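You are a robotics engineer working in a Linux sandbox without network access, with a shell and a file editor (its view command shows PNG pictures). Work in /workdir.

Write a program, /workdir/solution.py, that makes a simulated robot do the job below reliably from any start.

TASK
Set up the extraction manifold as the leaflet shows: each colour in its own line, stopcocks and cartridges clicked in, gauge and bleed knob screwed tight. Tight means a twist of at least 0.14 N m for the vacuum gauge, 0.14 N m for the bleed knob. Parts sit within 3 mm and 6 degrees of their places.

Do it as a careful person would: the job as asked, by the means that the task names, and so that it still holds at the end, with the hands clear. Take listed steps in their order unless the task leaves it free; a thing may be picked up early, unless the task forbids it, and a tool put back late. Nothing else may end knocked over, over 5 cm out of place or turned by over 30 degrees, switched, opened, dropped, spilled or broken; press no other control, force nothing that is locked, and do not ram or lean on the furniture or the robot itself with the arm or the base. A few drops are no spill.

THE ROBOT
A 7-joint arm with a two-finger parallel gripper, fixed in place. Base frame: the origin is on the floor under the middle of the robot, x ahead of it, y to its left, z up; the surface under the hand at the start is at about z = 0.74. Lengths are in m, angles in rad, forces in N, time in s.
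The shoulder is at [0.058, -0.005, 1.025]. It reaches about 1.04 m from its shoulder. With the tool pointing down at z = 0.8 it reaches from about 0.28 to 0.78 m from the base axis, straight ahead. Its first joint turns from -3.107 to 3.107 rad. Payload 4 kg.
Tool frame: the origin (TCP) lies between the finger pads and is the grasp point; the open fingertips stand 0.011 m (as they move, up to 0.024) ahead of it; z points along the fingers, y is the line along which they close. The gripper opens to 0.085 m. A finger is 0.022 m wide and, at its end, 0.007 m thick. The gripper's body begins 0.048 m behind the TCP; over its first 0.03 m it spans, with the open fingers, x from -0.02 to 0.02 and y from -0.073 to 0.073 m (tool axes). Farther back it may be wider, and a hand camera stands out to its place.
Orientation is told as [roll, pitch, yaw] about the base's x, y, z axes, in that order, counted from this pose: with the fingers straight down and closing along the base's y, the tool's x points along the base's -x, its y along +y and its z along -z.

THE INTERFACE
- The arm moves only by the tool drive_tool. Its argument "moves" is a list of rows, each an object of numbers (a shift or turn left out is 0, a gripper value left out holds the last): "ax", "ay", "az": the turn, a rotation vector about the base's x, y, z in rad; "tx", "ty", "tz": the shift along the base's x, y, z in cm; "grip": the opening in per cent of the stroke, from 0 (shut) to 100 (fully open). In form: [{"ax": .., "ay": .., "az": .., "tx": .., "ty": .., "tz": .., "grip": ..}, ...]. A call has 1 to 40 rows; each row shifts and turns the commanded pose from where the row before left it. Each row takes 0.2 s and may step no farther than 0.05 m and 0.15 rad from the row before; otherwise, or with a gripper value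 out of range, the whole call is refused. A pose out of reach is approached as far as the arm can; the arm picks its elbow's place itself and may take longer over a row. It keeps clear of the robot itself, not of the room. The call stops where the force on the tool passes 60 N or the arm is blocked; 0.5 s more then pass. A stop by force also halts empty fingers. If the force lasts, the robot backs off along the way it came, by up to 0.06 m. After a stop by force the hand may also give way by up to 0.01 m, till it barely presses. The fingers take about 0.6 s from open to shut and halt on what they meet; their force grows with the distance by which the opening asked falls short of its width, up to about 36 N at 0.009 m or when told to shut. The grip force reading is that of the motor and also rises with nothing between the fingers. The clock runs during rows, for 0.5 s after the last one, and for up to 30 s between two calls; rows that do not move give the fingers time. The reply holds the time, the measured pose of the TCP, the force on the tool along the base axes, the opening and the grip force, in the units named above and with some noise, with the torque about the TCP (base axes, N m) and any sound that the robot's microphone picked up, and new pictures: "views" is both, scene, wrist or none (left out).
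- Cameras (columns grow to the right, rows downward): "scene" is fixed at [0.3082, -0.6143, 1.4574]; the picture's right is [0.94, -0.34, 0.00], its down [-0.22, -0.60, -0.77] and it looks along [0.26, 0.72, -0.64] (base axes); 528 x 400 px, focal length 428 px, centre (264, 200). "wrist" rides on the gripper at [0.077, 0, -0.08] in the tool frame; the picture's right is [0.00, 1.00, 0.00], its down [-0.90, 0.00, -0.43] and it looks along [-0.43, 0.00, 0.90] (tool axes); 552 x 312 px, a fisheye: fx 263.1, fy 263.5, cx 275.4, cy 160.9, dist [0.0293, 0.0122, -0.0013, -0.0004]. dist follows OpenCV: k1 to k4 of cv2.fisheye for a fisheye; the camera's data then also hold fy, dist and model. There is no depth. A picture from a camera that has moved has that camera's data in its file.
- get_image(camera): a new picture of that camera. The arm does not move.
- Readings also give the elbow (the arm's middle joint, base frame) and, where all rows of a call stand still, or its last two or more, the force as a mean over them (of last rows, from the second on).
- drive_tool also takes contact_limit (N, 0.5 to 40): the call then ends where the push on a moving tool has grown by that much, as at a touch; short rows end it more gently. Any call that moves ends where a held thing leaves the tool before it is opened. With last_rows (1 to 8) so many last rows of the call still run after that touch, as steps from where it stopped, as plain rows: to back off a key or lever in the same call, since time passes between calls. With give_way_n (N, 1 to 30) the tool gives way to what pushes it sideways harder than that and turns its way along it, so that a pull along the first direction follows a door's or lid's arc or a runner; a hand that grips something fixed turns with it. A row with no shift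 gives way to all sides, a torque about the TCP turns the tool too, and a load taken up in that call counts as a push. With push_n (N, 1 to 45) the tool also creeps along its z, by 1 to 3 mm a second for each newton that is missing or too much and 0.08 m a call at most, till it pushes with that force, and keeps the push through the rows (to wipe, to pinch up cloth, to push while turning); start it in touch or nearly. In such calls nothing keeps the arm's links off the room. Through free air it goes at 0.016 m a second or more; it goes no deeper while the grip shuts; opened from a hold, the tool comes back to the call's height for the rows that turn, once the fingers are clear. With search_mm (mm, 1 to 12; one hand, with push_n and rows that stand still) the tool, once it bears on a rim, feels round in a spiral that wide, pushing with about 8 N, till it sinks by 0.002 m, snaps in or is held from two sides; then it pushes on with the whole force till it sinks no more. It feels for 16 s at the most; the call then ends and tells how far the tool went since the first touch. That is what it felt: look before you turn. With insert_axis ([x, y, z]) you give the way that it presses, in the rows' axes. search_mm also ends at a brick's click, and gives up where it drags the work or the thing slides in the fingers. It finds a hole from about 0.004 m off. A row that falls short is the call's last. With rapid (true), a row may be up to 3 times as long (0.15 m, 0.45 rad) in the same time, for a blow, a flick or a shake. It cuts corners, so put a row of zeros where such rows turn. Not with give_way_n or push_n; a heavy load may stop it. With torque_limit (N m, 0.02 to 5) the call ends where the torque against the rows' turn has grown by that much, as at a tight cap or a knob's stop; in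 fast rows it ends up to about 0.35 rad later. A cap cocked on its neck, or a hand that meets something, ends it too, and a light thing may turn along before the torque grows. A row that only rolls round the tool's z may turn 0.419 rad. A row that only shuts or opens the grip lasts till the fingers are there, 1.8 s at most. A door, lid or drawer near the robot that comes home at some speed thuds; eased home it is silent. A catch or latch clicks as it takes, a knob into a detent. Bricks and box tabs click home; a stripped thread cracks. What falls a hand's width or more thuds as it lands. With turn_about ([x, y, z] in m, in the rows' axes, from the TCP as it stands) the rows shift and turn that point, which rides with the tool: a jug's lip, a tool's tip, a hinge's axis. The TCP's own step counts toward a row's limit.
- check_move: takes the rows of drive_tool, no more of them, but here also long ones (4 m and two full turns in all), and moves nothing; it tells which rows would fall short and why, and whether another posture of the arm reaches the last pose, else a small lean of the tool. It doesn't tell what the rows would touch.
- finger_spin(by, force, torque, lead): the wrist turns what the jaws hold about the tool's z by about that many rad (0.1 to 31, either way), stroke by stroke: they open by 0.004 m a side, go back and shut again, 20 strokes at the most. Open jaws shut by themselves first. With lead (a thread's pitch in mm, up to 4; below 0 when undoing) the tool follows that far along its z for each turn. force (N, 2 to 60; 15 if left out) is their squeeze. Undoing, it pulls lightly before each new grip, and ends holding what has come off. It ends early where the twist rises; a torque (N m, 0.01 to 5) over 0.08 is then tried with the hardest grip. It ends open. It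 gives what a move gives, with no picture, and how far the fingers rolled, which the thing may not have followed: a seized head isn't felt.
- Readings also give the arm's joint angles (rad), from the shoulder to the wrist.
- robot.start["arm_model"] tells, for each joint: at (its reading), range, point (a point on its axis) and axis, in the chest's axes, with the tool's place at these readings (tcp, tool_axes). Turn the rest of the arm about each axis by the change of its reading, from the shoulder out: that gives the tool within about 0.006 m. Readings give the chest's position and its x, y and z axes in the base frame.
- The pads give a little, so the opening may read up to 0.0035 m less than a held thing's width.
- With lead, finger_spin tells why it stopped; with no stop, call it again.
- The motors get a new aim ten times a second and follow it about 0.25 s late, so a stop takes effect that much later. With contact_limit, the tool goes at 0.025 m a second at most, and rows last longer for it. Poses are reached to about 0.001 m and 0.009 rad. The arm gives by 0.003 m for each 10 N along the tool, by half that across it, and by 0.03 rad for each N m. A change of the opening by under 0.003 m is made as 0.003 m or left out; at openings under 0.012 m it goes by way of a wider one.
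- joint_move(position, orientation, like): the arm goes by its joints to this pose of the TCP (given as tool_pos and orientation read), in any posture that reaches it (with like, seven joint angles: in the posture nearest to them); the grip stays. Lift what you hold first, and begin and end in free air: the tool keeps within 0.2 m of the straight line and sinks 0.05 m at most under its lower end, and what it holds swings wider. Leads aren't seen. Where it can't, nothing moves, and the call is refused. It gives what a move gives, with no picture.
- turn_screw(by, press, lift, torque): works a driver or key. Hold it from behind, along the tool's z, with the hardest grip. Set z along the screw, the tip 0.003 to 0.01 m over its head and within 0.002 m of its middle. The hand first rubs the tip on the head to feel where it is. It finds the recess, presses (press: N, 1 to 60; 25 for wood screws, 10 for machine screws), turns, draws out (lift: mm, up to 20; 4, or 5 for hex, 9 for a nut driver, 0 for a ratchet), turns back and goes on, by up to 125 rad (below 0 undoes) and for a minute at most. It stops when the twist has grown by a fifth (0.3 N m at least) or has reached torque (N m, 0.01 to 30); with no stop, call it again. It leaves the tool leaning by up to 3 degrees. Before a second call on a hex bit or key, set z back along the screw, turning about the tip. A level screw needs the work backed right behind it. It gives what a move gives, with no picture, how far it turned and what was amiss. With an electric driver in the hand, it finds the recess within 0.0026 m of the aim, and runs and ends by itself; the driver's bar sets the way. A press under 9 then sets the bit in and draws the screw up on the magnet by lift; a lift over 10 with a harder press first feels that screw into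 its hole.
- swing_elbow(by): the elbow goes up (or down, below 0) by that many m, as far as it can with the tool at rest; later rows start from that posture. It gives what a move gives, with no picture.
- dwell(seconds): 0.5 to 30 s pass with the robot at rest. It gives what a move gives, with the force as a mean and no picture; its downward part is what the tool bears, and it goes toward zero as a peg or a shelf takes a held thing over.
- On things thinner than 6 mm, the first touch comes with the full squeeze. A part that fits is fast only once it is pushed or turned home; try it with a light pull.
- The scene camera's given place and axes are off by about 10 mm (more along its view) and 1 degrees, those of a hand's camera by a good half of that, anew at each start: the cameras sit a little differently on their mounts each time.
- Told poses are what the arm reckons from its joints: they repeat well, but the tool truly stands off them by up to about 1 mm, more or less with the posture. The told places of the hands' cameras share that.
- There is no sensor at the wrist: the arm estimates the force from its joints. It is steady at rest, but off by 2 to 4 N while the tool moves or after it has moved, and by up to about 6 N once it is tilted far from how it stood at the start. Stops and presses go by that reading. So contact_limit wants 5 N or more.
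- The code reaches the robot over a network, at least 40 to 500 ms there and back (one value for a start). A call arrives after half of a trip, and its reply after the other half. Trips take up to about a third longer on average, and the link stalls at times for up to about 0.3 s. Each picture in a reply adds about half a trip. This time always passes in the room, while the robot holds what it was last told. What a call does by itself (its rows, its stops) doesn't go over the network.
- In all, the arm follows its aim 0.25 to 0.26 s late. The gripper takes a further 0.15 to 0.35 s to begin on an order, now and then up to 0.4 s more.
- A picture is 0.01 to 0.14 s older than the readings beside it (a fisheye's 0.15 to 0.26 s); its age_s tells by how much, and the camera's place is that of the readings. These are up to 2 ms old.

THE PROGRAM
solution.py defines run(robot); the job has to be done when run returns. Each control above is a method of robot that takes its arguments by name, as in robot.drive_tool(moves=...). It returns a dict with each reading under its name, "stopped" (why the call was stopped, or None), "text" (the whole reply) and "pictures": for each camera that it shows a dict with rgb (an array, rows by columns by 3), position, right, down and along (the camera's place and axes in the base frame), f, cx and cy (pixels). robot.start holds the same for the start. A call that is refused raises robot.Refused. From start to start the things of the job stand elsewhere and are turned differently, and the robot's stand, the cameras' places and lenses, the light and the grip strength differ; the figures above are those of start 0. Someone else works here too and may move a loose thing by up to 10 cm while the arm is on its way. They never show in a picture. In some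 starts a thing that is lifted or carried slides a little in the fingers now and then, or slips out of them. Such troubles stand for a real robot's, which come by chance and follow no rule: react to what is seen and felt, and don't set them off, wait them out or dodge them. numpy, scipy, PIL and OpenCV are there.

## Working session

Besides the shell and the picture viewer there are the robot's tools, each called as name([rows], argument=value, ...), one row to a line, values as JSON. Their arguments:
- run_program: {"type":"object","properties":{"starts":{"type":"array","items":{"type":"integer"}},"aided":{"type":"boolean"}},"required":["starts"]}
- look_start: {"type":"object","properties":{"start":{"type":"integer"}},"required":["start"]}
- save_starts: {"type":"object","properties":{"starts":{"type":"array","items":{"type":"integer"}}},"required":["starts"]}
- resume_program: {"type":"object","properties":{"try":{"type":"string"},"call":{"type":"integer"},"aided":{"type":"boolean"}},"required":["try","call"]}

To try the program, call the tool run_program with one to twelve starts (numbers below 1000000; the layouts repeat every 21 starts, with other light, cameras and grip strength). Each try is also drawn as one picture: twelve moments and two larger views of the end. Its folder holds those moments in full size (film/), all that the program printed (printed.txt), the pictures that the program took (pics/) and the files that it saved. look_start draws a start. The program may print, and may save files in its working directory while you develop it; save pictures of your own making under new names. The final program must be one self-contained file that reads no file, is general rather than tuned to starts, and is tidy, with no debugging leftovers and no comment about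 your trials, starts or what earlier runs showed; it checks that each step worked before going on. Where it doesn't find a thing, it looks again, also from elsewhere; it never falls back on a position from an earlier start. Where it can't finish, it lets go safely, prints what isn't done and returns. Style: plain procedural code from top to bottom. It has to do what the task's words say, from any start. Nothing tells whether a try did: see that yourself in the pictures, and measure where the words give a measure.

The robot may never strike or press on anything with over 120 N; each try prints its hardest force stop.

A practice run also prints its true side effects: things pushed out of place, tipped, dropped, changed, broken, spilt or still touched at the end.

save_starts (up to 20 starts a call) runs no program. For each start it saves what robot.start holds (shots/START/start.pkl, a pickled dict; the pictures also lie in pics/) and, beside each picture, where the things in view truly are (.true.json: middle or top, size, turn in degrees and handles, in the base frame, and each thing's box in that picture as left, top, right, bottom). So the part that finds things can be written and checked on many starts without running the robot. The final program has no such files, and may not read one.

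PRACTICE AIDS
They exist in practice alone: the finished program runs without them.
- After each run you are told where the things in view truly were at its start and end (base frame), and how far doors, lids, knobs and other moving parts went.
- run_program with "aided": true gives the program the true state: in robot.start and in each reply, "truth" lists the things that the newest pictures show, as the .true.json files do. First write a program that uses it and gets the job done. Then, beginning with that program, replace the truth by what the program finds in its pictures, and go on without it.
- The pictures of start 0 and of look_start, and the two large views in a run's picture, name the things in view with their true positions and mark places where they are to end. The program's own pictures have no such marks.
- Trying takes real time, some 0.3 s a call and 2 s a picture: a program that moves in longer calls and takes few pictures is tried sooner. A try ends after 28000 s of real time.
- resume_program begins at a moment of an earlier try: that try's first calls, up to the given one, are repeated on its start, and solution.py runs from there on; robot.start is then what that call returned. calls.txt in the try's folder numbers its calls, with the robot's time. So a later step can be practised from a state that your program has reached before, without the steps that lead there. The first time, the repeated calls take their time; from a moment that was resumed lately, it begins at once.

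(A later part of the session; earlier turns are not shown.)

```bash
cd /workdir && cat build.py && python3 build.py final && wc solution.py && sed -n 1,340p solution.py
```

```text
import sys,glob
final='final' in sys.argv
out=''
for f in sorted(glob.glob('/workdir/src/*.py')):
    if final and 'debug' in f: continue
    out+=''.join(l for l in open(f) if not(final and '#DBG' in l))
open('/workdir/solution.py','w').write(out); compile(out,'s','exec'); print(len(out.split('\n')),'lines')
1872 lines
 1871 11545 89315 solution.py
"""Sets up the extraction manifold as its leaflet shows.

Every thing is described by a few cylinders and boxes. The same description serves to find
it in the hand camera's pictures (by fitting its edges) and to keep the hand clear of it.
Poses are 4 x 4 matrices; a part's origin is the middle of its foot, its z points up.
"""
import collections
import functools
import heapq
import itertools

import cv2
import numpy as np
from numpy.linalg import inv as inverse
from scipy.spatial.transform import Rotation

TABLE = 0.74
UP = np.array([0.0, 0.0, 1.0])

# What a surface looks like. Where two meet, the earlier one tells what edge to look for.
RED, YELLOW, GREEN, BLUE, BRASS, TINTED, DARK, BRIGHT, PALE, PLAIN, GLASS = range(11)
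COLOURS = ("red", "yellow", "green", "blue")
HUES = ((0, 24), (46, 24), (130, 55), (220, 40), (42, 30))  # middle and half width, degrees
LINES = (-0.072, -0.032, 0.032, 0.072)              # along the chamber, in the colours' order
STUDS = {"bleed knob": (0.1603, -0.036), "gauge": (0.1603, 0.032)}
SLOTS = (-0.069, -0.023, 0.023, 0.069)              # along the rack and the holder
ROWS = {"tube": 0.024, "cartridge": -0.024}         # across the rack
HEIGHT = {"tube": 0.080, "cartridge": 0.070, "stopcock": 0.035, "cup": 0.048, "gauge": 0.028, "bleed knob": 0.025}

# How wide a part is where it is held, how far over its foot the fingertips stand, what it goes into,
# how far over that thing's foot it comes to rest by its own weight, and how deep it has entered by then.
Part = collections.namedtuple("Part", "width level host height depth")
PARTS = {"carrier": Part(0.018, 0.066, "chamber", 0.011, 0.097),
         "tube": Part(0.0158, 0.064, "carrier", 0.006, 0.037),
         "lid": Part(0.022, 0.023, "chamber", 0.101, 0.007),
         "bleed knob": Part(0.0266, 0.012, "chamber", 0.0897, 0.001),
         "gauge": Part(0.0392, 0.013, "chamber", 0.085, 0.0055),
         "stopcock": Part(0.0117, 0.0265, "lid", 0.022, 0.005),
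         "cartridge": Part(0.0158, 0.051, "lid", 0.048, 0.008),
         "cup": Part(0.0281, 0.028, "lid", 0.104, 0.014)}

# A thing's name is its kind and, if it has one, its line. These are the leaflet's steps.
STEPS = ([("carrier",)] + [("tube", line) for line in range(4)] + [("lid",), ("bleed knob",), ("gauge",)]
         + [(kind, line) for kind in ("stopcock", "cartridge", "cup") for line in range(4)])


class Stuck(Exception):
    """A step that can't be done."""


class Lost(Stuck):
    """A thing that can't be found anywhere."""


# ---------------------------------------------------------------- poses

def pose(x=0.0, y=0.0, z=0.0, yaw=0.0, pitch=0.0):
    """A shift, then a turn about z, then a turn about the new y."""
    c, s, cp, sp = np.cos(yaw), np.sin(yaw), np.cos(pitch), np.sin(pitch)
    return np.array([[c * cp, -s, c * sp, x], [s * cp, c, s * sp, y], [-sp, 0, cp, z], [0, 0, 0, 1.0]])


def screw(step):
    """The pose of a shift (step[:3]) and a rotation vector (step[3:])."""
    T = pose(*step[:3])
    T[:3, :3] = cv2.Rodrigues(np.array(step[3:], float))[0]
    return T


def unscrew(T):
    return np.r_[T[:3, 3], Rotation.from_matrix(T[:3, :3]).as_rotvec()]


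def apply(T, points):
    return np.asarray(points) @ T[:3, :3].T + T[:3, 3]


def raised(T, height):
    return pose(z=height) @ T


def yaw_of(T):
    """The turn about the vertical, told by the y axis, which leaning leaves level."""
    return np.arctan2(-T[0, 1], T[1, 1])


def wrap(angle):
    return (angle + np.pi) % (2 * np.pi) - np.pi


def apart(A, B):
    return np.linalg.norm(A[:3, 3] - B[:3, 3])


# ---------------------------------------------------------------- shapes

def cylinder(radius, z0, z1, look, x=0.0, y=0.0, frame=np.eye(4)):
    """A piece is its frame, its half sizes, whether it is round, and its look."""
    return frame @ pose(x, y, (z0 + z1) / 2), np.array([radius, radius, (z1 - z0) / 2]), True, look


def disc(radius, z, look, x=0.0, y=0.0):
    return cylinder(radius, z - 0.0001, z + 0.0001, look, x, y)


def box(x0, x1, y0, y1, z0, z1, look, frame=np.eye(4)):
    low, high = np.array([x0, y0, z0]), np.array([x1, y1, z1])
    return frame @ pose(*(low + high) / 2), abs(high - low) / 2, False, look


def solids(pieces):
    """A shape: the pieces as one array for each of their four entries."""
    return tuple(np.array(column) for column in zip(*pieces))


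def placed(shape, T):
    return (T @ shape[0],) + shape[1:]


def grown(shape, margin):
    return (shape[0], shape[1] + margin) + shape[2:]


def joined(shapes):
    return tuple(np.concatenate(column) for column in zip(*shapes))


def picked(shape, which):
    return tuple(column[which] for column in shape)


@functools.lru_cache(None)
def shape_of(kind, colour=None):
    """A thing's pieces in its own frame."""
    lines = list(enumerate(LINES))
    along_x, along_y = pose(pitch=np.pi / 2), pose(yaw=np.pi / 2, pitch=np.pi / 2)
    if kind == "chamber":
        pieces = [box(-.108, .108, s * .0365, s * .0445, 0, .108, GLASS) for s in (-1, 1)]
        pieces += [box(s * .100, s * .108, -.0445, .0445, 0, .108, GLASS) for s in (-1, 1)]
        pieces += [disc(.007, .0005, DARK, s * .0952, t * .0321) for s in (-1, 1) for t in (-1, 1)]
        pieces += [box(x - .014, x + .014, -.0447, -.0446, .0158, .0273, c) for c, x in lines]
        pieces += [box(-.09, .09, -.0445, -.044, .013, .030, PLAIN)]
        pieces += [cylinder(.004, .0805, .0905, BRASS, *xy) for xy in STUDS.values()]
        pieces += [box(.150, .171, -.0495, .045, .0626, .0805, BRASS),
                   cylinder(.005, .108, .150, BRASS, frame=pose(z=.0715) @ along_x),
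                   cylinder(.004, .045, .069, BRASS, frame=pose(.1603, 0, .0715) @ along_y),
                   cylinder(.005, 0, .0626, BRASS, .1603, 0)]
    elif kind == "carrier":
        pieces = [box(-.0985, .0985, -.0345, .0345, 0, .006, PLAIN),
                  box(-.0985, .0985, -.018, .018, .006, .0422, PLAIN),
                  cylinder(.006, .0422, .068, PLAIN), cylinder(.009, .068, .086, PLAIN)]
        pieces += [disc(.0157, .0424, c, x) for c, x in lines] + [disc(.0103, .0425, PLAIN, x) for x in LINES]
    elif kind == "lid":
        pieces = [box(-.098, .098, -.0345, .0345, 0, .007, PLAIN), box(-.112, .112, -.048, .048, .007, .0181, PLAIN),
                  box(-.1115, .1115, -.0478, .0478, .0181, .0183, BRIGHT),
                  cylinder(.007, .0184, .025, DARK), cylinder(.011, .025, .040, DARK)]
        for c, x in lines:
            pieces += [disc(.0143, .0184, c, x), cylinder(.0062, .0185, .027, PALE, x), disc(.0022, .027, DARK, x)]
    elif kind == "tube":
        pieces = [cylinder(.0075, 0, .0525, PLAIN), cylinder(.008, .0525, .0783, colour),
                  cylinder(.0082, .0783, .080, BRIGHT), disc(.0066, .080, PLAIN)]
    elif kind == "cartridge":
        pieces = [cylinder(.002, 0, .008, PALE), cylinder(.0068, .008, .0325, PALE),
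                  cylinder(.0082, .0325, .062, colour), cylinder(.0081, .062, .0697, PALE),
                  cylinder(.0081, .0697, .070, BRIGHT), disc(.0058, .070, PLAIN)]
    elif kind == "stopcock":
        pieces = [cylinder(.002, 0, .008, PALE), cylinder(.0068, .008, .0248, colour),
                  cylinder(.006, .0248, .035, PALE), cylinder(.003, -.0115, 0, PALE, frame=pose(z=.0165) @ along_y),
                  box(-.002, .002, -.014, -.0115, .0095, .0235, colour), disc(.0022, .035, PLAIN)]
    elif kind == "cup":
        pieces = [cylinder(.005, 0, .014, PALE), cylinder(.010, .014, .020, PALE), cylinder(.0144, .020, .0474, PALE),
                  disc(.0147, .0475, BRIGHT), disc(.0126, .0476, PLAIN)]
    elif kind == "gauge":
        pieces = [cylinder(.010, 0, .0125, PLAIN), cylinder(.0195, .0123, .025, DARK),
                  cylinder(.0199, .025, .0279, PALE), disc(.0182, .028, BRIGHT), disc(.0019, .0283, DARK)]
    elif kind == "bleed knob":
        pieces = [cylinder(.010, 0, .0135, BRASS), cylinder(.0135, .0135, .0253, BRASS)]
    elif kind == "holder":
        pieces = [box(-.089, .089, -.044, .044, 0, .0179, PLAIN)]
        pieces += [disc(r, .018, DARK, x, y) for x in SLOTS for y, r in ((-.024, .003), (.024, .0066))]
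    elif kind == "rack":
        pieces = [box(-.089, .089, -.044, .044, 0, .034, PLAIN)]
    elif kind == "full rack":
        pieces = [box(-.089, .089, -.044, .044, 0, .034, PLAIN)]
        for x in SLOTS:
            pieces += [cylinder(.008, .0565, .0825, TINTED, x, ROWS["tube"]),
                       disc(.0078, .0826, PLAIN, x, ROWS["tube"]),
                       cylinder(.008, .036, .0665, TINTED, x, ROWS["cartridge"]),
                       cylinder(.0079, .0665, .074, BRIGHT, x, ROWS["cartridge"])]
    elif kind == "leaflet":
        sheet = pose(z=.003, pitch=0.52)
        pieces = [box(0, .001, -.2115, .2115, 0, .297, BRIGHT, sheet), box(.002, .16, -.21, .21, 0, .002, PLAIN)]
        pieces += [cylinder(.0085, -.0002, 0, c, frame=sheet @ pose(0, -.081 - .586 * x, .0425) @ along_x)
                   for c, x in lines]
    else:   # the neighbour's apparatus: two bottles in a tray, beside white cases
        pieces = [box(-.035, .032, -.097, .036, 0, .019, BLUE), box(-.166, -.054, -.11, .02, 0, .0495, PLAIN),
                  box(-.166, -.054, -.11, .02, .0495, .05, BRIGHT), box(-.166, .122, -.4, -.115, 0, .055, PLAIN)]
        for colour, y in ((RED, 0), (BLUE, -.0615)):
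            pieces += [cylinder(.028, .019, .122, PLAIN, 0, y), cylinder(.0135, .124, .141, colour, 0, y)]
    return solids(pieces)


def surface(frame, half, is_round, spacing):
    """Points all over a piece."""
    ticks = [np.linspace(-h, h, int(np.ceil(2 * h / spacing)) + 1) for h in half]
    points = np.stack(np.meshgrid(*ticks), -1).reshape(-1, 3)
    points = points[(abs(points) > half - 1e-9).any(1)]
    if is_round:
        points[:, :2] *= (abs(points[:, :2]).max(1) / (np.hypot(*points[:, :2].T) + 1e-12))[:, None]
    return apply(frame, points)


def distances(shape, points, most=0.04):
    """How far each point lies outside the shape, up to most."""
    frames, halves, rounds, _ = shape
    centres, extents = frames[:, :3, 3], np.einsum("pij,pj->pi", abs(frames[:, :3, :3]), halves) + most
    near = np.flatnonzero(((centres + extents > points.min(0)) & (centres - extents < points.max(0))).all(1))
    point, piece = np.nonzero((abs(points[:, None] - centres[near]) < extents[near]).all(2))
    piece = near[piece]
    local = np.einsum("ni,nij->nj", points[point] - centres[piece], frames[piece, :3, :3])
    out, radial = abs(local) - halves[piece], np.hypot(local[:, 0], local[:, 1]) - halves[piece, 0]
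    out[rounds[piece], 0], out[rounds[piece], 1] = radial[rounds[piece]], -1
    least = np.full(len(points), most)
    np.minimum.at(least, point, np.linalg.norm(np.maximum(out, 0), axis=1) + np.minimum(out.max(1), 0))
    return least


def cast(shape, eye, targets):
    """The piece that each ray from the eye meets first (-1: none), and where (1: at the target)."""
    frames, halves, rounds, _ = shape
    start = np.einsum("pi,pij->pj", eye - frames[:, :3, 3], frames[:, :3, :3])
    way = ((targets - eye) @ frames[:, :3, :3]) + 1e-12
    start, halves = start[:, None], halves[:, None]
    one, other = (-halves - start) / way, (halves - start) / way
    enter, leave = np.minimum(one, other).max(2), np.maximum(one, other).min(2)
    a, b = (way[..., :2] ** 2).sum(2), (way * start)[..., :2].sum(2)
    square = b * b - a * ((start[..., :2] ** 2).sum(2) - halves[..., 0] ** 2)
    root = np.sqrt(np.maximum(square, 0))
    enter[rounds] = np.maximum(enter, (-b - root) / a)[rounds]
    leave[rounds] = np.where(square > 0, np.minimum(leave, (root - b) / a), -1)[rounds]
    enter[(enter > leave) | (enter < 0)] = np.inf
    depth = enter.min(0)
    return np.where(np.isfinite(depth), enter.argmin(0), -1), depth


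def outlines(shape, eye):
    """Points along the pieces' edges as the eye sees them, with tangents and their piece.

    Glass has none, nor has a print that is seen edge on.
    """
    found = []
    for i, (frame, half, is_round, look) in enumerate(zip(*shape)):
        local_eye = apply(inverse(frame), eye)
        if look == GLASS or half.min() < 0.0003 and abs(local_eye[half.argmin()]) < 0.25 * np.linalg.norm(local_eye):
            continue
        spacing = 0.012 * np.linalg.norm(local_eye)
        levels = (half[2],) if half[2] < 0.0005 else (half[2], -half[2])
        strokes = []
        if is_round:
            count = int(np.clip(6.3 * half[0] / spacing, 8, 32))
            turn = np.arange(count) * 2 * np.pi / count
            c, s, zero = np.cos(turn), np.sin(turn), np.zeros(count)
            for z in levels:
                found.append((apply(frame, np.c_[half[0] * c, half[0] * s, zero + z]),
                              np.c_[-s, c, zero] @ frame[:3, :3].T, np.full(count, i)))
            spread = np.arccos(half[0] / max(half[0], np.hypot(*local_eye[:2])))
            for side in np.arctan2(local_eye[1], local_eye[0]) + np.array([-spread, spread]):
                strokes.append(((half[0] * np.cos(side), half[0] * np.sin(side), 0), 2))
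        else:
            for s in (-1, 1):
                strokes += [((0, s * half[1], z), 0) for z in levels] + [((s * half[0], 0, z), 1) for z in levels]
                strokes += [((s * half[0], t * half[1], 0), 2) for t in (-1, 1)]
        for middle, axis in strokes:
            count = int(min(2 * half[axis] / spacing, 14))
            if count:
                steps = ((np.arange(count) + 0.5) / count * 2 - 1)[:, None] * half[axis] * np.eye(3)[axis]
                found.append((apply(frame, middle + steps), np.tile(frame[:3, axis], (count, 1)), np.full(count, i)))
    return joined(found)


def edges(shape, eye):
    """The edges that show: points, a step across each, and the look that the step leaves."""
    points, tangents, owner = outlines(shape, eye)
    across = np.cross(tangents, points - eye)
    across *= 0.0003 / (np.linalg.norm(across, axis=1)[:, None] + 1e-12)
    opaque = np.flatnonzero(shape[3] != GLASS)
    piece, depth = cast(picked(shape, opaque), eye, np.r_[points - across, points + across])
    piece, depth = np.where(piece < 0, -1, opaque[piece]).reshape(2, -1), depth.reshape(2, -1)
    looks = np.where(piece < 0, PLAIN, shape[3][piece])
    own = piece == owner
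    shows = (own[0] != own[1]) & (np.where(own[0], depth[1], depth[0]) > 0.985) & (looks[0] != looks[1])
    across[looks[1] < looks[0]] *= -1
    return points[shows], across[shows], looks.min(0)[shows]


# ---------------------------------------------------------------- the hand

OPEN = 0.0853
CAMERA = np.array([0.077, 0.0, -0.08])
SIGHT = np.array([-0.432, 0.0, 0.902])


def fingertip(gap):
    """How far the fingertips stand ahead of the TCP."""
    return np.sqrt(0.0575 ** 2 - (0.037 - (OPEN - gap) / 2) ** 2) - 0.033


def fingers(gap):
    """The fingers in the tool's frame."""
    tip, pieces = fingertip(gap), []
    for width, thickness, front, back in ((.011, .008, 0, .018), (.011, .013, .018, .041), (.0175, .033, .041, .060),
                                          (.020, .033, .060, .080), (.014, .052, .060, .080)):
        outer = min(gap / 2 + thickness, 0.075)
        pieces += [box(-width, width, side * gap / 2, side * outer, tip - back, tip - front, PLAIN) for side in (-1, 1)]
    return solids(pieces)


@functools.lru_cache(None)
def hand(gap):
    """Fingers, palm, camera and wrist in the tool's frame, as points with a margin each (x, y, z, margin)."""
    pieces = [(piece, 0.007 if i < 4 else 0.011) for i, piece in enumerate(zip(*fingers(gap)))]
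    span = 0.063 + 0.11 * gap
    pieces += [(box(-.014, .014, -span, span, -.1, -.05, PLAIN), 0.012),
               (box(-.02, .02, -.045, .045, -.1, -.05, PLAIN), 0.014),
               (box(.03, .10, -.04, .04, -.14, -.065, PLAIN), 0.016),
               (cylinder(.045, -.36, -.09, PLAIN), 0.024)]
    return np.concatenate([np.insert(surface(*piece[:3], spacing), 3, max(spacing - 0.009, 0) / 2, axis=1)
                           for piece, spacing in pieces])


# ---------------------------------------------------------------- pictures

def whitening(rgb, gain):
    """The gains that turn the table grey, sought near these; without any, it is the picture's prevailing colour."""
    sample = rgb[10:200:3, 40:-40:3].reshape(-1, 3)
    sample = sample[(sample.min(1) > 0.15) & (sample.max(1) < 0.95)]
    gains = sample.max(1)[:, None] / sample
    gain = np.median(gains, axis=0) if gain is None else gain
    for tolerance in (0.12, 0.06):
        grey = np.ptp(sample * gain, axis=1) < tolerance * (sample * gain).max(1)
```

```bash
cd /workdir && sed -n 340,760p solution.py
```

```text
        grey = np.ptp(sample * gain, axis=1) < tolerance * (sample * gain).max(1)
        if grey.sum() > 50:
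            gain = np.median(gains[grey], axis=0)
    return gain


def develop(raw, tool, gap, gain):
    """A hand camera's picture as layers (each colour, any colour, lightness) with its pose."""
    rgb = raw["rgb"].astype(np.float32) / 255
    gain = whitening(rgb, gain)
    rgb = cv2.GaussianBlur(np.minimum(rgb * gain, 1), (0, 0), 0.6)
    hue, saturation, value = cv2.split(cv2.cvtColor(rgb, cv2.COLOR_RGB2HSV))
    layers = [saturation * value * np.clip(2 - 2 * abs((hue - middle + 180) % 360 - 180) / width, 0, 1)
              for middle, width in HUES]
    u, _, vt = np.linalg.svd(np.array([raw["right"], raw["down"], raw["along"]], float).T)
    told = pose(*raw["position"])
    told[:3, :3] = u @ vt
    return {"layers": np.array(layers + [saturation * value, rgb.mean(2)], np.float32), "gain": gain,
            "told": told, "pose": told, "fingers": placed(fingers(gap), tool), "dist": raw["dist"],
            "focal": np.array([raw["f"], raw["fy"]]), "centre": np.array([raw["cx"], raw["cy"]])}


def project(picture, points):
    """The pixels at which the fisheye shows the points."""
    q = apply(inverse(picture["pose"]), points)
    radius = np.hypot(q[..., 0], q[..., 1]) + 1e-9
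    angle = np.arctan2(radius, q[..., 2])
    a2, (k1, k2, k3, k4) = np.minimum(angle * angle, 2), picture["dist"]
    bent = angle * (1 + a2 * (k1 + a2 * (k2 + a2 * (k3 + a2 * k4))))
    return picture["centre"] + picture["focal"] * q[..., :2] * (bent / radius)[..., None]


def framed(picture, pixels, border=4):
    """Whether the pixels lie in the usable part of the picture."""
    height, width = picture["layers"].shape[1:]
    u, v = pixels[..., 0], pixels[..., 1]
    return ((u > border) & (u < width - border) & (v > border) & (v < height - border)
            & (np.hypot(u - width / 2, v - height / 2) < 0.52 * width))


def in_front(shape, eye, points):
    """The opaque pieces that might hide some of the points, and the first piece in any case."""
    middle = points.mean(0)
    way, offsets = middle - eye, shape[0][:, :3, 3] - eye
    aside = offsets - np.clip(offsets @ way / (way @ way), 0, 1)[:, None] * way
    spread = np.linalg.norm(points - middle, axis=1).max()
    near = np.linalg.norm(aside, axis=1) < np.linalg.norm(shape[1], axis=1) + spread
    near[0] = True
    return picked(shape, near & (shape[3] != GLASS))


def measure(picture, shape, reach, blockers):
    """Looks for the shape's edges within reach (pixels).

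    Gives their points, their offsets in pixels, the offsets' change with the points, and
    whether an edge was found.
    """
    eye = picture["pose"][:3, 3]
    points, across, looks = edges(shape, eye)
    if not len(points):
        return points, np.zeros(0), points, np.zeros(0, bool)
    pixels = project(picture, points)
    normal = project(picture, points + across) - pixels
    length = np.linalg.norm(normal, axis=1)[:, None]
    normal /= length
    free = framed(picture, pixels)
    blockers = in_front(joined([picture["fingers"]] + blockers), eye, points)
    for side in (-1.5, 1.5):
        free &= cast(blockers, eye, points + side * across / length)[1] > 1
    points, looks, pixels, normal = points[free], looks[free], pixels[free], normal[free]
    if not len(points):
        return points, np.zeros(0), points, np.zeros(0, bool)
    steps, each = np.arange(-reach - 2.5, reach + 2.51, 0.5), np.arange(len(points))
    where = (pixels[:, None] + steps[:, None] * normal[:, None]).astype(np.float32)
    profiles = np.array([cv2.remap(layer, where, None, cv2.INTER_LINEAR, borderMode=cv2.BORDER_REPLICATE)
                         for layer in picture["layers"]])
    own, light, steps = profiles[np.minimum(looks, DARK), each], profiles[DARK], steps[4:-4]
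    drop, darkening = own[:, 3:-5] - own[:, 5:-3], light[:, 3:-5] - light[:, 5:-3]
    purity = np.maximum(own - 0.01, 0) / (light + 0.1)
    shaded = -0.6 * darkening * np.clip((purity[:, :-8] - purity[:, 8:]) / 0.06, 0, 1)
    drop[looks < BRASS] = np.maximum(drop, shaded)[looks < BRASS]
    drop[looks == DARK] *= -1
    drop[looks == PALE] = np.maximum(drop, -0.25 * drop)[looks == PALE]
    drop[looks == BRASS] = np.maximum(drop, np.maximum(0.6 * darkening, -0.3 * darkening))[looks == BRASS]
    peaks = (drop[:, 1:-1] >= drop[:, :-2]) & (drop[:, 1:-1] >= drop[:, 2:])
    best = (peaks * drop[:, 1:-1] / (1 + (steps[1:-1] / reach) ** 2)).argmax(1) + 1
    before, peak, after = (drop[each, best + k] for k in (-1, 0, 1))
    offsets = steps[best] + 0.25 * np.clip((after - before) / (2 * peak - before - after + 1e-6), -1, 1)
    found = peaks[each, best - 1] & (peak > 0.025)
    slopes = np.stack([((project(picture, points + 1e-4 * axis) - pixels) * normal).sum(1) / 1e-4
                       for axis in np.eye(3)], 1)
    return points, offsets, slopes, found


def equations(sighting, frame, reach):
    """Weighted rows that tell the sighting's offsets from a small screw in the frame, and the weights."""
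    points, offsets, slopes, found = sighting
    slopes = slopes @ frame[:3, :3]
    rows = np.c_[slopes, np.cross(apply(inverse(frame), points), slopes)]
    weight = found * np.sqrt(min(1, 40 / max(found.sum(), 1))) / max(0.4, reach / 4)
    return rows * weight[:, None], offsets * weight, weight


def solve(rows, offsets, spreads, so_far):
    """The step that explains most of the offsets, keeping the sum of steps within its spreads."""
    trust, step = np.ones(len(offsets)), np.zeros(len(spreads))
    scale = 1.5 * np.median(abs(offsets[offsets != 0])) if offsets.any() else 1
    for shrink in (1, 0.8, 0.6, 0.5):
        trust = 1 / (1 + ((offsets - rows @ step) / max(scale * shrink * 2, 0.3)) ** 2)
        scaled = rows * spreads
        step = spreads * np.linalg.solve(scaled.T @ (scaled * trust[:, None]) + np.eye(len(spreads)),
                                         scaled.T @ (trust * offsets) - so_far / np.maximum(spreads, 1e-9))
    return step


def fit(shape, T, pictures, spreads, frame, blockers):
    """Moves the shape from T onto its edges in the pictures.

    The spreads tell how far it may shift along and turn about the axes of the frame. Besides, all
    edges may show a little too far out or in, and each of several pictures may be a little off.
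    Gives the pose and, for each edge point, whether it was met.
    """
    spreads = np.r_[spreads, 0.3, [0.0006 * (len(pictures) > 1)] * 3 * len(pictures)]
    total, start = np.zeros(len(spreads)), inverse(frame) @ T
    pixel = min(apart(picture["pose"], frame) / picture["focal"][0] for picture in pictures)
    for reach in np.clip(np.round(np.array([0.007, 0.005, 0.003, 0.0015, 0]) / pixel), 1.5, 12):
        parts = []
        for i, picture in enumerate(pictures):
            own = slice(7 + 3 * i, 10 + 3 * i)
            here = frame @ pose(*total[own])
            sighting = measure(picture, placed(shape, here @ screw(total[:6]) @ start), reach, blockers)
            by_thing, offsets, weights = equations(sighting, here @ pose(*total[:3]), reach)
            rows = np.zeros((len(offsets), len(total)))
            rows[:, :6], rows[:, 6], rows[:, own] = by_thing, weights, by_thing[:, :3]
            parts.append((rows, offsets, sighting[3] & (abs(sighting[1]) < 0.9)))
        rows, offsets, met = joined(parts)
        if len(offsets) < 8:
            return T, np.zeros(0, bool)
        total[6] = 0
        total = total + solve(rows, offsets, spreads, total)
    return frame @ screw(total[:6]) @ start, met


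def share_of(met, doubt=12):
    """The share of edge points that were met, counted lower where there are few."""
    return met.sum() / (len(met) + doubt)


# ---------------------------------------------------------------- searching

CELL = 0.0025


def worth(picture, blockers):
    """How much each pixel counts: nothing on the fingers and blockers, little near them."""
    height, width = picture["layers"].shape[1:]
    mask = framed(picture, np.stack(np.meshgrid(np.arange(width), np.arange(height)), -1)).astype(np.uint8)
    for shape in [picture["fingers"]] + blockers:
        for piece in zip(*picked(shape, shape[3] != GLASS)):
            pixels = project(picture, surface(*piece[:3], max(piece[1].max() / 2, 0.005)))
            if framed(picture, pixels).any():
                cv2.fillConvexPoly(mask, cv2.convexHull(pixels.round().astype(np.int32)), 0)
    return np.clip((cv2.distanceTransform(mask, cv2.DIST_L2, 3) - 2) / 4, 0, 1)


def plan_of(pictures, low, high, blockers=()):
    """Readies the pictures to be seen from above, over the area from low to high."""
    xs, ys = (a + CELL * np.arange(4 * np.ceil((b - a) / CELL / 4)) for a, b in zip(low, high))
    return {"grid": np.stack(np.meshgrid(xs, ys, indexing="ij"), -1),
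            "views": [(picture, worth(picture, list(blockers))) for picture in pictures]}


def slices(plan, level, layer):
    """Each picture's layer on the plan's cells at a height, with where it is valid and its weight."""
    size = plan["grid"].shape[1::-1]
    rough = cv2.resize(plan["grid"], None, fx=0.25, fy=0.25, interpolation=cv2.INTER_AREA)
    rough = np.dstack([rough, np.full(rough.shape[:2], level)])
    for picture, valid in plan["views"]:
        pixels = cv2.resize(project(picture, rough).astype(np.float32), size)
        valid = cv2.remap(valid, pixels, None, cv2.INTER_LINEAR)
        near = cv2.resize(np.linalg.norm(rough - picture["pose"][:3, 3], axis=2).astype(np.float32) ** -4, size)
        yield cv2.remap(picture["layers"][layer], pixels, None, cv2.INTER_LINEAR), valid, valid * near


def evidence(plan, level, look, radius):
    """Up to 1 for each cell: whether a spot of this look and radius shows there, at that height."""
    if (level, look, radius) not in plan:
        total, weights = 0, 5.0
        for values, valid, weight in slices(plan, level, min(look, DARK)):
            both = np.dstack([values * valid, valid + 1e-4])
            inner = cv2.GaussianBlur(both, (0, 0), 0.55 * radius / CELL)
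            outer = cv2.blur(both, (2 * round(2.2 * radius / CELL) + 1,) * 2)
            rise = (inner[..., 0] / inner[..., 1] - outer[..., 0] / outer[..., 1]) * (-1 if look == DARK else 1)
            total, weights = total + weight * rise / (abs(rise) + 0.05), weights + weight
        plan[level, look, radius] = np.tanh(2 * total / weights)
    return plan[level, look, radius]


def spots(shape):
    """The shape as spots seen from above: on coloured and pale pieces, and inside bright and dark rims.

    Each has a place, a look, a radius and a weight.
    """
    coloured, pale = [], []
    for frame, half, _, look in zip(*picked(shape, (shape[3] <= TINTED) | (shape[3] == PALE))):
        extent = abs(frame[:3, :3]) @ half
        long = extent[:2].argmax()
        radius, count = extent[1 - long], max(1, round(extent[long] / extent[1 - long] / 1.5))
        for step in ((np.arange(count) + 0.5) / count * 2 - 1) * extent[long]:
            if 0.0015 < radius < 0.02:
                spot = frame[:3, 3] + step * np.eye(3)[long], min(look, BRIGHT), max(radius, 0.003)
                (pale if look == PALE else coloured).append(spot)
    points, across, looks = edges(shape, (TABLE + 0.8) * UP)
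    radius = max(0.003, np.ptp(points, axis=0).max() / 40)
    inside = points - 0.4 * radius * across / np.linalg.norm(across, axis=1)[:, None]
    rims = [(point, look, radius) for point, look in zip(inside, looks) if look in (DARK, BRIGHT)]
    groups = (coloured, 2), (pale, min(len(pale) / 3, 1)), (rims[::len(rims) // 24 + 1], min(len(rims) / 12, 1.5))
    return [spot + (weight / len(group),) for group, weight in groups for spot in group]


def guesses(plan, shape, rests):
    """The poses, with scores, in which the shape's spots agree best with the plan."""
    found = []
    for rest, turns in rests:
        marks = spots(placed(shape, rest))
        for yaw in turns:
            score = 0
            for point, look, radius, weight in marks:
                shown = evidence(plan, round(point[2] / 0.004) * 0.004, look, round(radius, 3))
                x, y, _ = apply(pose(yaw=yaw), point) / CELL
                shown = cv2.warpAffine(shown, np.float32([[1, 0, -y], [0, 1, -x]]), shown.shape[::-1])
                score = score + shown * float(weight / sum(mark[3] for mark in marks))
            for _ in range(max(4, 16 // len(turns))):
                i, j = np.unravel_index(score.argmax(), score.shape)
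                found.append((float(score[i, j]), plan["grid"][i, j], pose(*plan["grid"][i, j], yaw=yaw) @ rest))
                cv2.circle(score, (int(j), int(i)), 8, -1, -1)
    kept = []
    for score, place, T in sorted(found, key=lambda guess: -guess[0]):
        rivals = [other for _, there, other in kept if np.linalg.norm(place - there) < 0.015]
        unlike = all(np.trace(other[:3, :3].T @ T[:3, :3]) < 2.5 or abs(other[2, 3] - T[2, 3]) > 0.005
                     for other in rivals)
        if len(kept) < 24 and len(rivals) < 4 and unlike and (not kept or score > kept[0][0] - 0.25):
            kept.append((score, place, T))
    return [(score, T) for score, _, T in kept]


def rests_of(kind, fallen, floor):
    """The ways in which a thing may rest on a floor, over the origin, each with the turns worth trying.

    A floor over the table may have holes for a part to stand in.
    """
    def turns(count):
        return np.arange(count) * 2 * np.pi / count

    def lying(height, roll=0.0, pitch=np.pi / 2):
        return pose(z=floor + height, pitch=pitch) @ pose(z=-HEIGHT[kind] / 2, yaw=roll), turns(16)

    spins, holed = turns(8 if kind == "stopcock" else 1), int(floor > TABLE)
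    upright, upturned = (pose(z=floor), spins), (pose(z=floor + HEIGHT.get(kind, 0), pitch=np.pi), spins)
    if kind == "stopcock":
        return ([lying(0.007, roll) for roll in (0.33, -0.6, -1.57, -2.54, -3.47)]
                + [(pose(z=floor - 0.0055), spins)] * holed + [upturned] * fallen)
    if kind == "cup":
        return ([upright, lying(0.0142), lying(0.0142, pitch=1.134)]
                + [(pose(z=floor - 0.012), spins)] * holed + [upturned] * fallen)
    if kind == "gauge":
        return [upright] + [lying(0.0199), lying(0.0166, pitch=0.888), upturned] * fallen
    if kind == "bleed knob":
        return [upright] + [lying(0.0135), lying(0.0128, pitch=1.317), upturned] * fallen
    if kind in ROWS:
        return [lying(0.008)]
    return [(pose(z=floor), np.linspace(-0.1, 0.1, 7) if kind in ("leaflet", "apparatus") else turns(120))]


def stands(T):
    return T[2, 2] > 0.9


def lies(T):
    return abs(T[2, 2]) <= 0.9


def heading_of(T):
    """Where a lying thing's top points, or how another is turned."""
    return np.arctan2(T[1, 2], T[0, 2]) if lies(T) else yaw_of(T)


def middle_of(kind, T):
    return apply(T, [0, 0, HEIGHT.get(kind, 0.04) / 2])


def best_views(pictures, point, count):
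    """The nearest pictures that show the point. Those from straight above or with glare around it come later."""
    def drawback(picture):
        way, (u, v) = picture["pose"][:3, 3] - point, project(picture, point).astype(int)
        glare = np.mean(picture["layers"][DARK, v - 20:v + 20, u - 20:u + 20] > 0.92)
        return np.linalg.norm(way) * (1 + glare) * (1.3 if way[2] > 0.93 * np.linalg.norm(way) else 1)

    shown = [p for p in pictures if framed(p, project(p, point), 20)
             and cast(p["fingers"], p["pose"][:3, 3], point[None])[1][0] > 1]
    return sorted(shown, key=drawback)[:count]


def settle(kind, shape, T, pictures, blockers):
    """Fits a thing that rests on something: it may shift, turn and roll, but hardly rise or tip."""
    turn = 0 if kind in HEIGHT and kind != "stopcock" else 0.3
    tip = 0.015 if kind in HEIGHT and stands(T) and T[2, 3] > TABLE + 0.002 else 0
    spreads = (0.01, 0.01, 0, turn, 0.01, 0.3) if lies(T) else (0.01, 0.01, tip / 50, tip, tip, turn)
    frame = pose(*middle_of(kind, T), heading_of(T))
    return fit(shape, T, pictures, spreads, frame, blockers)


def trails(picture, point, colour):
    """Whether the colour at a point runs on far from it, as from a plug along its cable."""
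    layer = picture["layers"][colour]
    u, v = np.clip(project(picture, point), 1, np.array(layer.shape[::-1]) - 2).astype(int)
    patches = cv2.connectedComponents((layer >= 0.3 * layer[v - 1:v + 2, u - 1:u + 2].mean()).astype(np.uint8))[1]
    length = np.ptp(np.argwhere(patches == patches[v, u]), axis=0).max() / picture["focal"][0]
    return length * np.linalg.norm(picture["pose"][:3, 3] - point) > 0.06


def spout_shown(T, pictures, blockers):
    """The share of the edges of a cup's spout that show. It is what tells a lying cup's ends apart."""
    cup = placed(shape_of("cup"), T)
    spout, rest = picked(cup, [0]), picked(cup, [1, 2])
    _, offsets, _, found = joined([measure(picture, spout, 2, blockers + [rest]) for picture in pictures])
    return share_of(found & (abs(offsets) < 1.5), 6)


def likeliest(kind, shape, tried, pictures, blockers):
    """The best of some guesses after each was fitted, and the share of its edges that were met."""
    best = (-1, None, 0)
    for score, T in tried:
        views = best_views(pictures, middle_of(kind, T), 3)
        if views:
            frames, _, _, looks = placed(shape, T)
            plug = lies(T) and looks.min() < BRASS and np.mean(
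                [trails(view, frames[looks.argmin(), :3, 3], looks.min()) for view in views]) > 0.6
            T, met = settle(kind, shape, T, views, blockers)
            met &= not plug
            if kind == "cup" and lies(T):
                score += 0.8 * min(spout_shown(T, views, blockers) - share_of(met), share_of(met) / 3)
            best = max(best, (score / 2 + share_of(met, 80), T, share_of(met)), key=lambda entry: entry[0])
    return best[1:]


def recognise(kind, shape, T, pictures, blockers, fallen, floor):
    """Fits a thing near T.

    One that lies is also tried end for end and in its other ways of lying, one that has fallen in all ways.
    """
    tried, (x, y, _) = [(0, T)], middle_of(kind, T)
    for rest, turns in rests_of(kind, fallen, floor):
        if fallen and kind in HEIGHT:
            tried += [(0, pose(x, y, yaw=turn) @ rest) for turn in turns]
        if lies(T) and lies(rest):
            tried += [(0, pose(x, y, yaw=heading_of(T) + flip) @ pose(shift) @ rest)
                      for flip, shift in itertools.product((0, np.pi), (0, -0.008, 0.008, -0.016, 0.016))]
    return likeliest(kind, shape, tried, pictures, blockers)


def table_edge(pictures, low, high, axis, sense):
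    """Where the grey table ends along an axis, if the pictures show that."""
    plan = plan_of(pictures, low, high)
    tint, light = (sum(values * weight for values, _, weight in slices(plan, TABLE, layer)).sum(1 - axis)
                   for layer in (TINTED, DARK))
    weight = sum(weight for _, _, weight in slices(plan, TABLE, DARK)).sum(1 - axis)
    profile = (tint / (light + 1e-6))[::sense]
    rises = np.array([profile[i:i + 12].min() - np.median(profile[i - 12:i]) for i in range(12, len(profile) - 12)])
    rises[weight[::sense][24:] < 100] = 0
    places = (plan["grid"][:, 0, 0], plan["grid"][0, :, 1])[axis][::sense][12:-12]
    return places[rises.argmax()] if rises.max() > 0.14 else None


def calibrated(pictures, shape, T, mount):
    """The hand camera's error on its mount, corrected by pictures of one thing taken from several sides.

    Also gives the share of the thing's edges that were met.
    """
    spreads = np.r_[[0.008] * 3, [0.015] * 3, 0.02, 0.02, 0, 0, 0, 0.1, [0.0004] * 3 * len(pictures)]
    total = np.r_[unscrew(mount), np.zeros(len(spreads) - 6)]
    for reach in (20, 14, 9, 6, 4, 2.5, 1.5, 1.5):
        parts = []
        for i, picture in enumerate(pictures):
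            picture["pose"], own = picture["told"] @ screw(total[:6]), slice(12 + 3 * i, 15 + 3 * i)
            here = pose(*total[own]) @ T @ screw(total[6:12])
            sighting = measure(picture, placed(shape, here), reach, [])
            by_thing, offsets, _ = equations(sighting, here, reach)
            rows = np.zeros((len(offsets), len(total)))
            rows[:, :6], rows[:, 6:12] = -equations(sighting, picture["pose"], reach)[0], by_thing
            rows[:, own] = equations(sighting, pose(), reach)[0][:, :3]
            parts.append((rows, offsets, sighting[3] & (abs(sighting[1]) < 0.9)))
        rows, offsets, met = joined(parts)
        total = total + solve(rows, offsets, spreads, total)
    return screw(total[:6]), met.mean()


# ---------------------------------------------------------------- the arm

DOWN = np.diag([-1.0, 1, -1, 1])
SHOULDER = np.array([0.06, 0, 1.0248])
UPPER_ARM, FOREARM, WRIST_TO_TCP = 0.4207, 0.3144, 0.3095
LIMITS = np.array([3.05, 2.2, 3.05, 2.53, 3.05, 2.04, 3.05])

# What the program knows; filled by run().
#   robot, tool, gap, joints    the robot and its last readings
#   mount, gain                 the hand camera's error on its mount, and the gains that undo its colour cast
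#   room, end, area, litter     the furniture, the table's left end, its usable part, and spots of other things on it
#   things, on                  each thing's pose by its name, and what it stands in or on
#   fallen, missed              the parts that may rest in any way, and the grips that have failed
#   held, hold, grasped         the part in the hand, and its pose in the tool's frame, now and when it was taken
#   origin, rest                where that part was taken from, and how it is to be put aside
state = {}


def posture(T):
    """Joint angles that put the tool at T with the elbow up."""
    wrist = T[:3, 3] - WRIST_TO_TCP * T[:3, 2] - SHOULDER
    bend = np.arccos(np.clip((wrist @ wrist - UPPER_ARM ** 2 - FOREARM ** 2) / (2 * UPPER_ARM * FOREARM), -1, 1))
    turn = np.arctan2(wrist[1], wrist[0])
    lean = (np.arctan2(np.hypot(*wrist[:2]), wrist[2])
```

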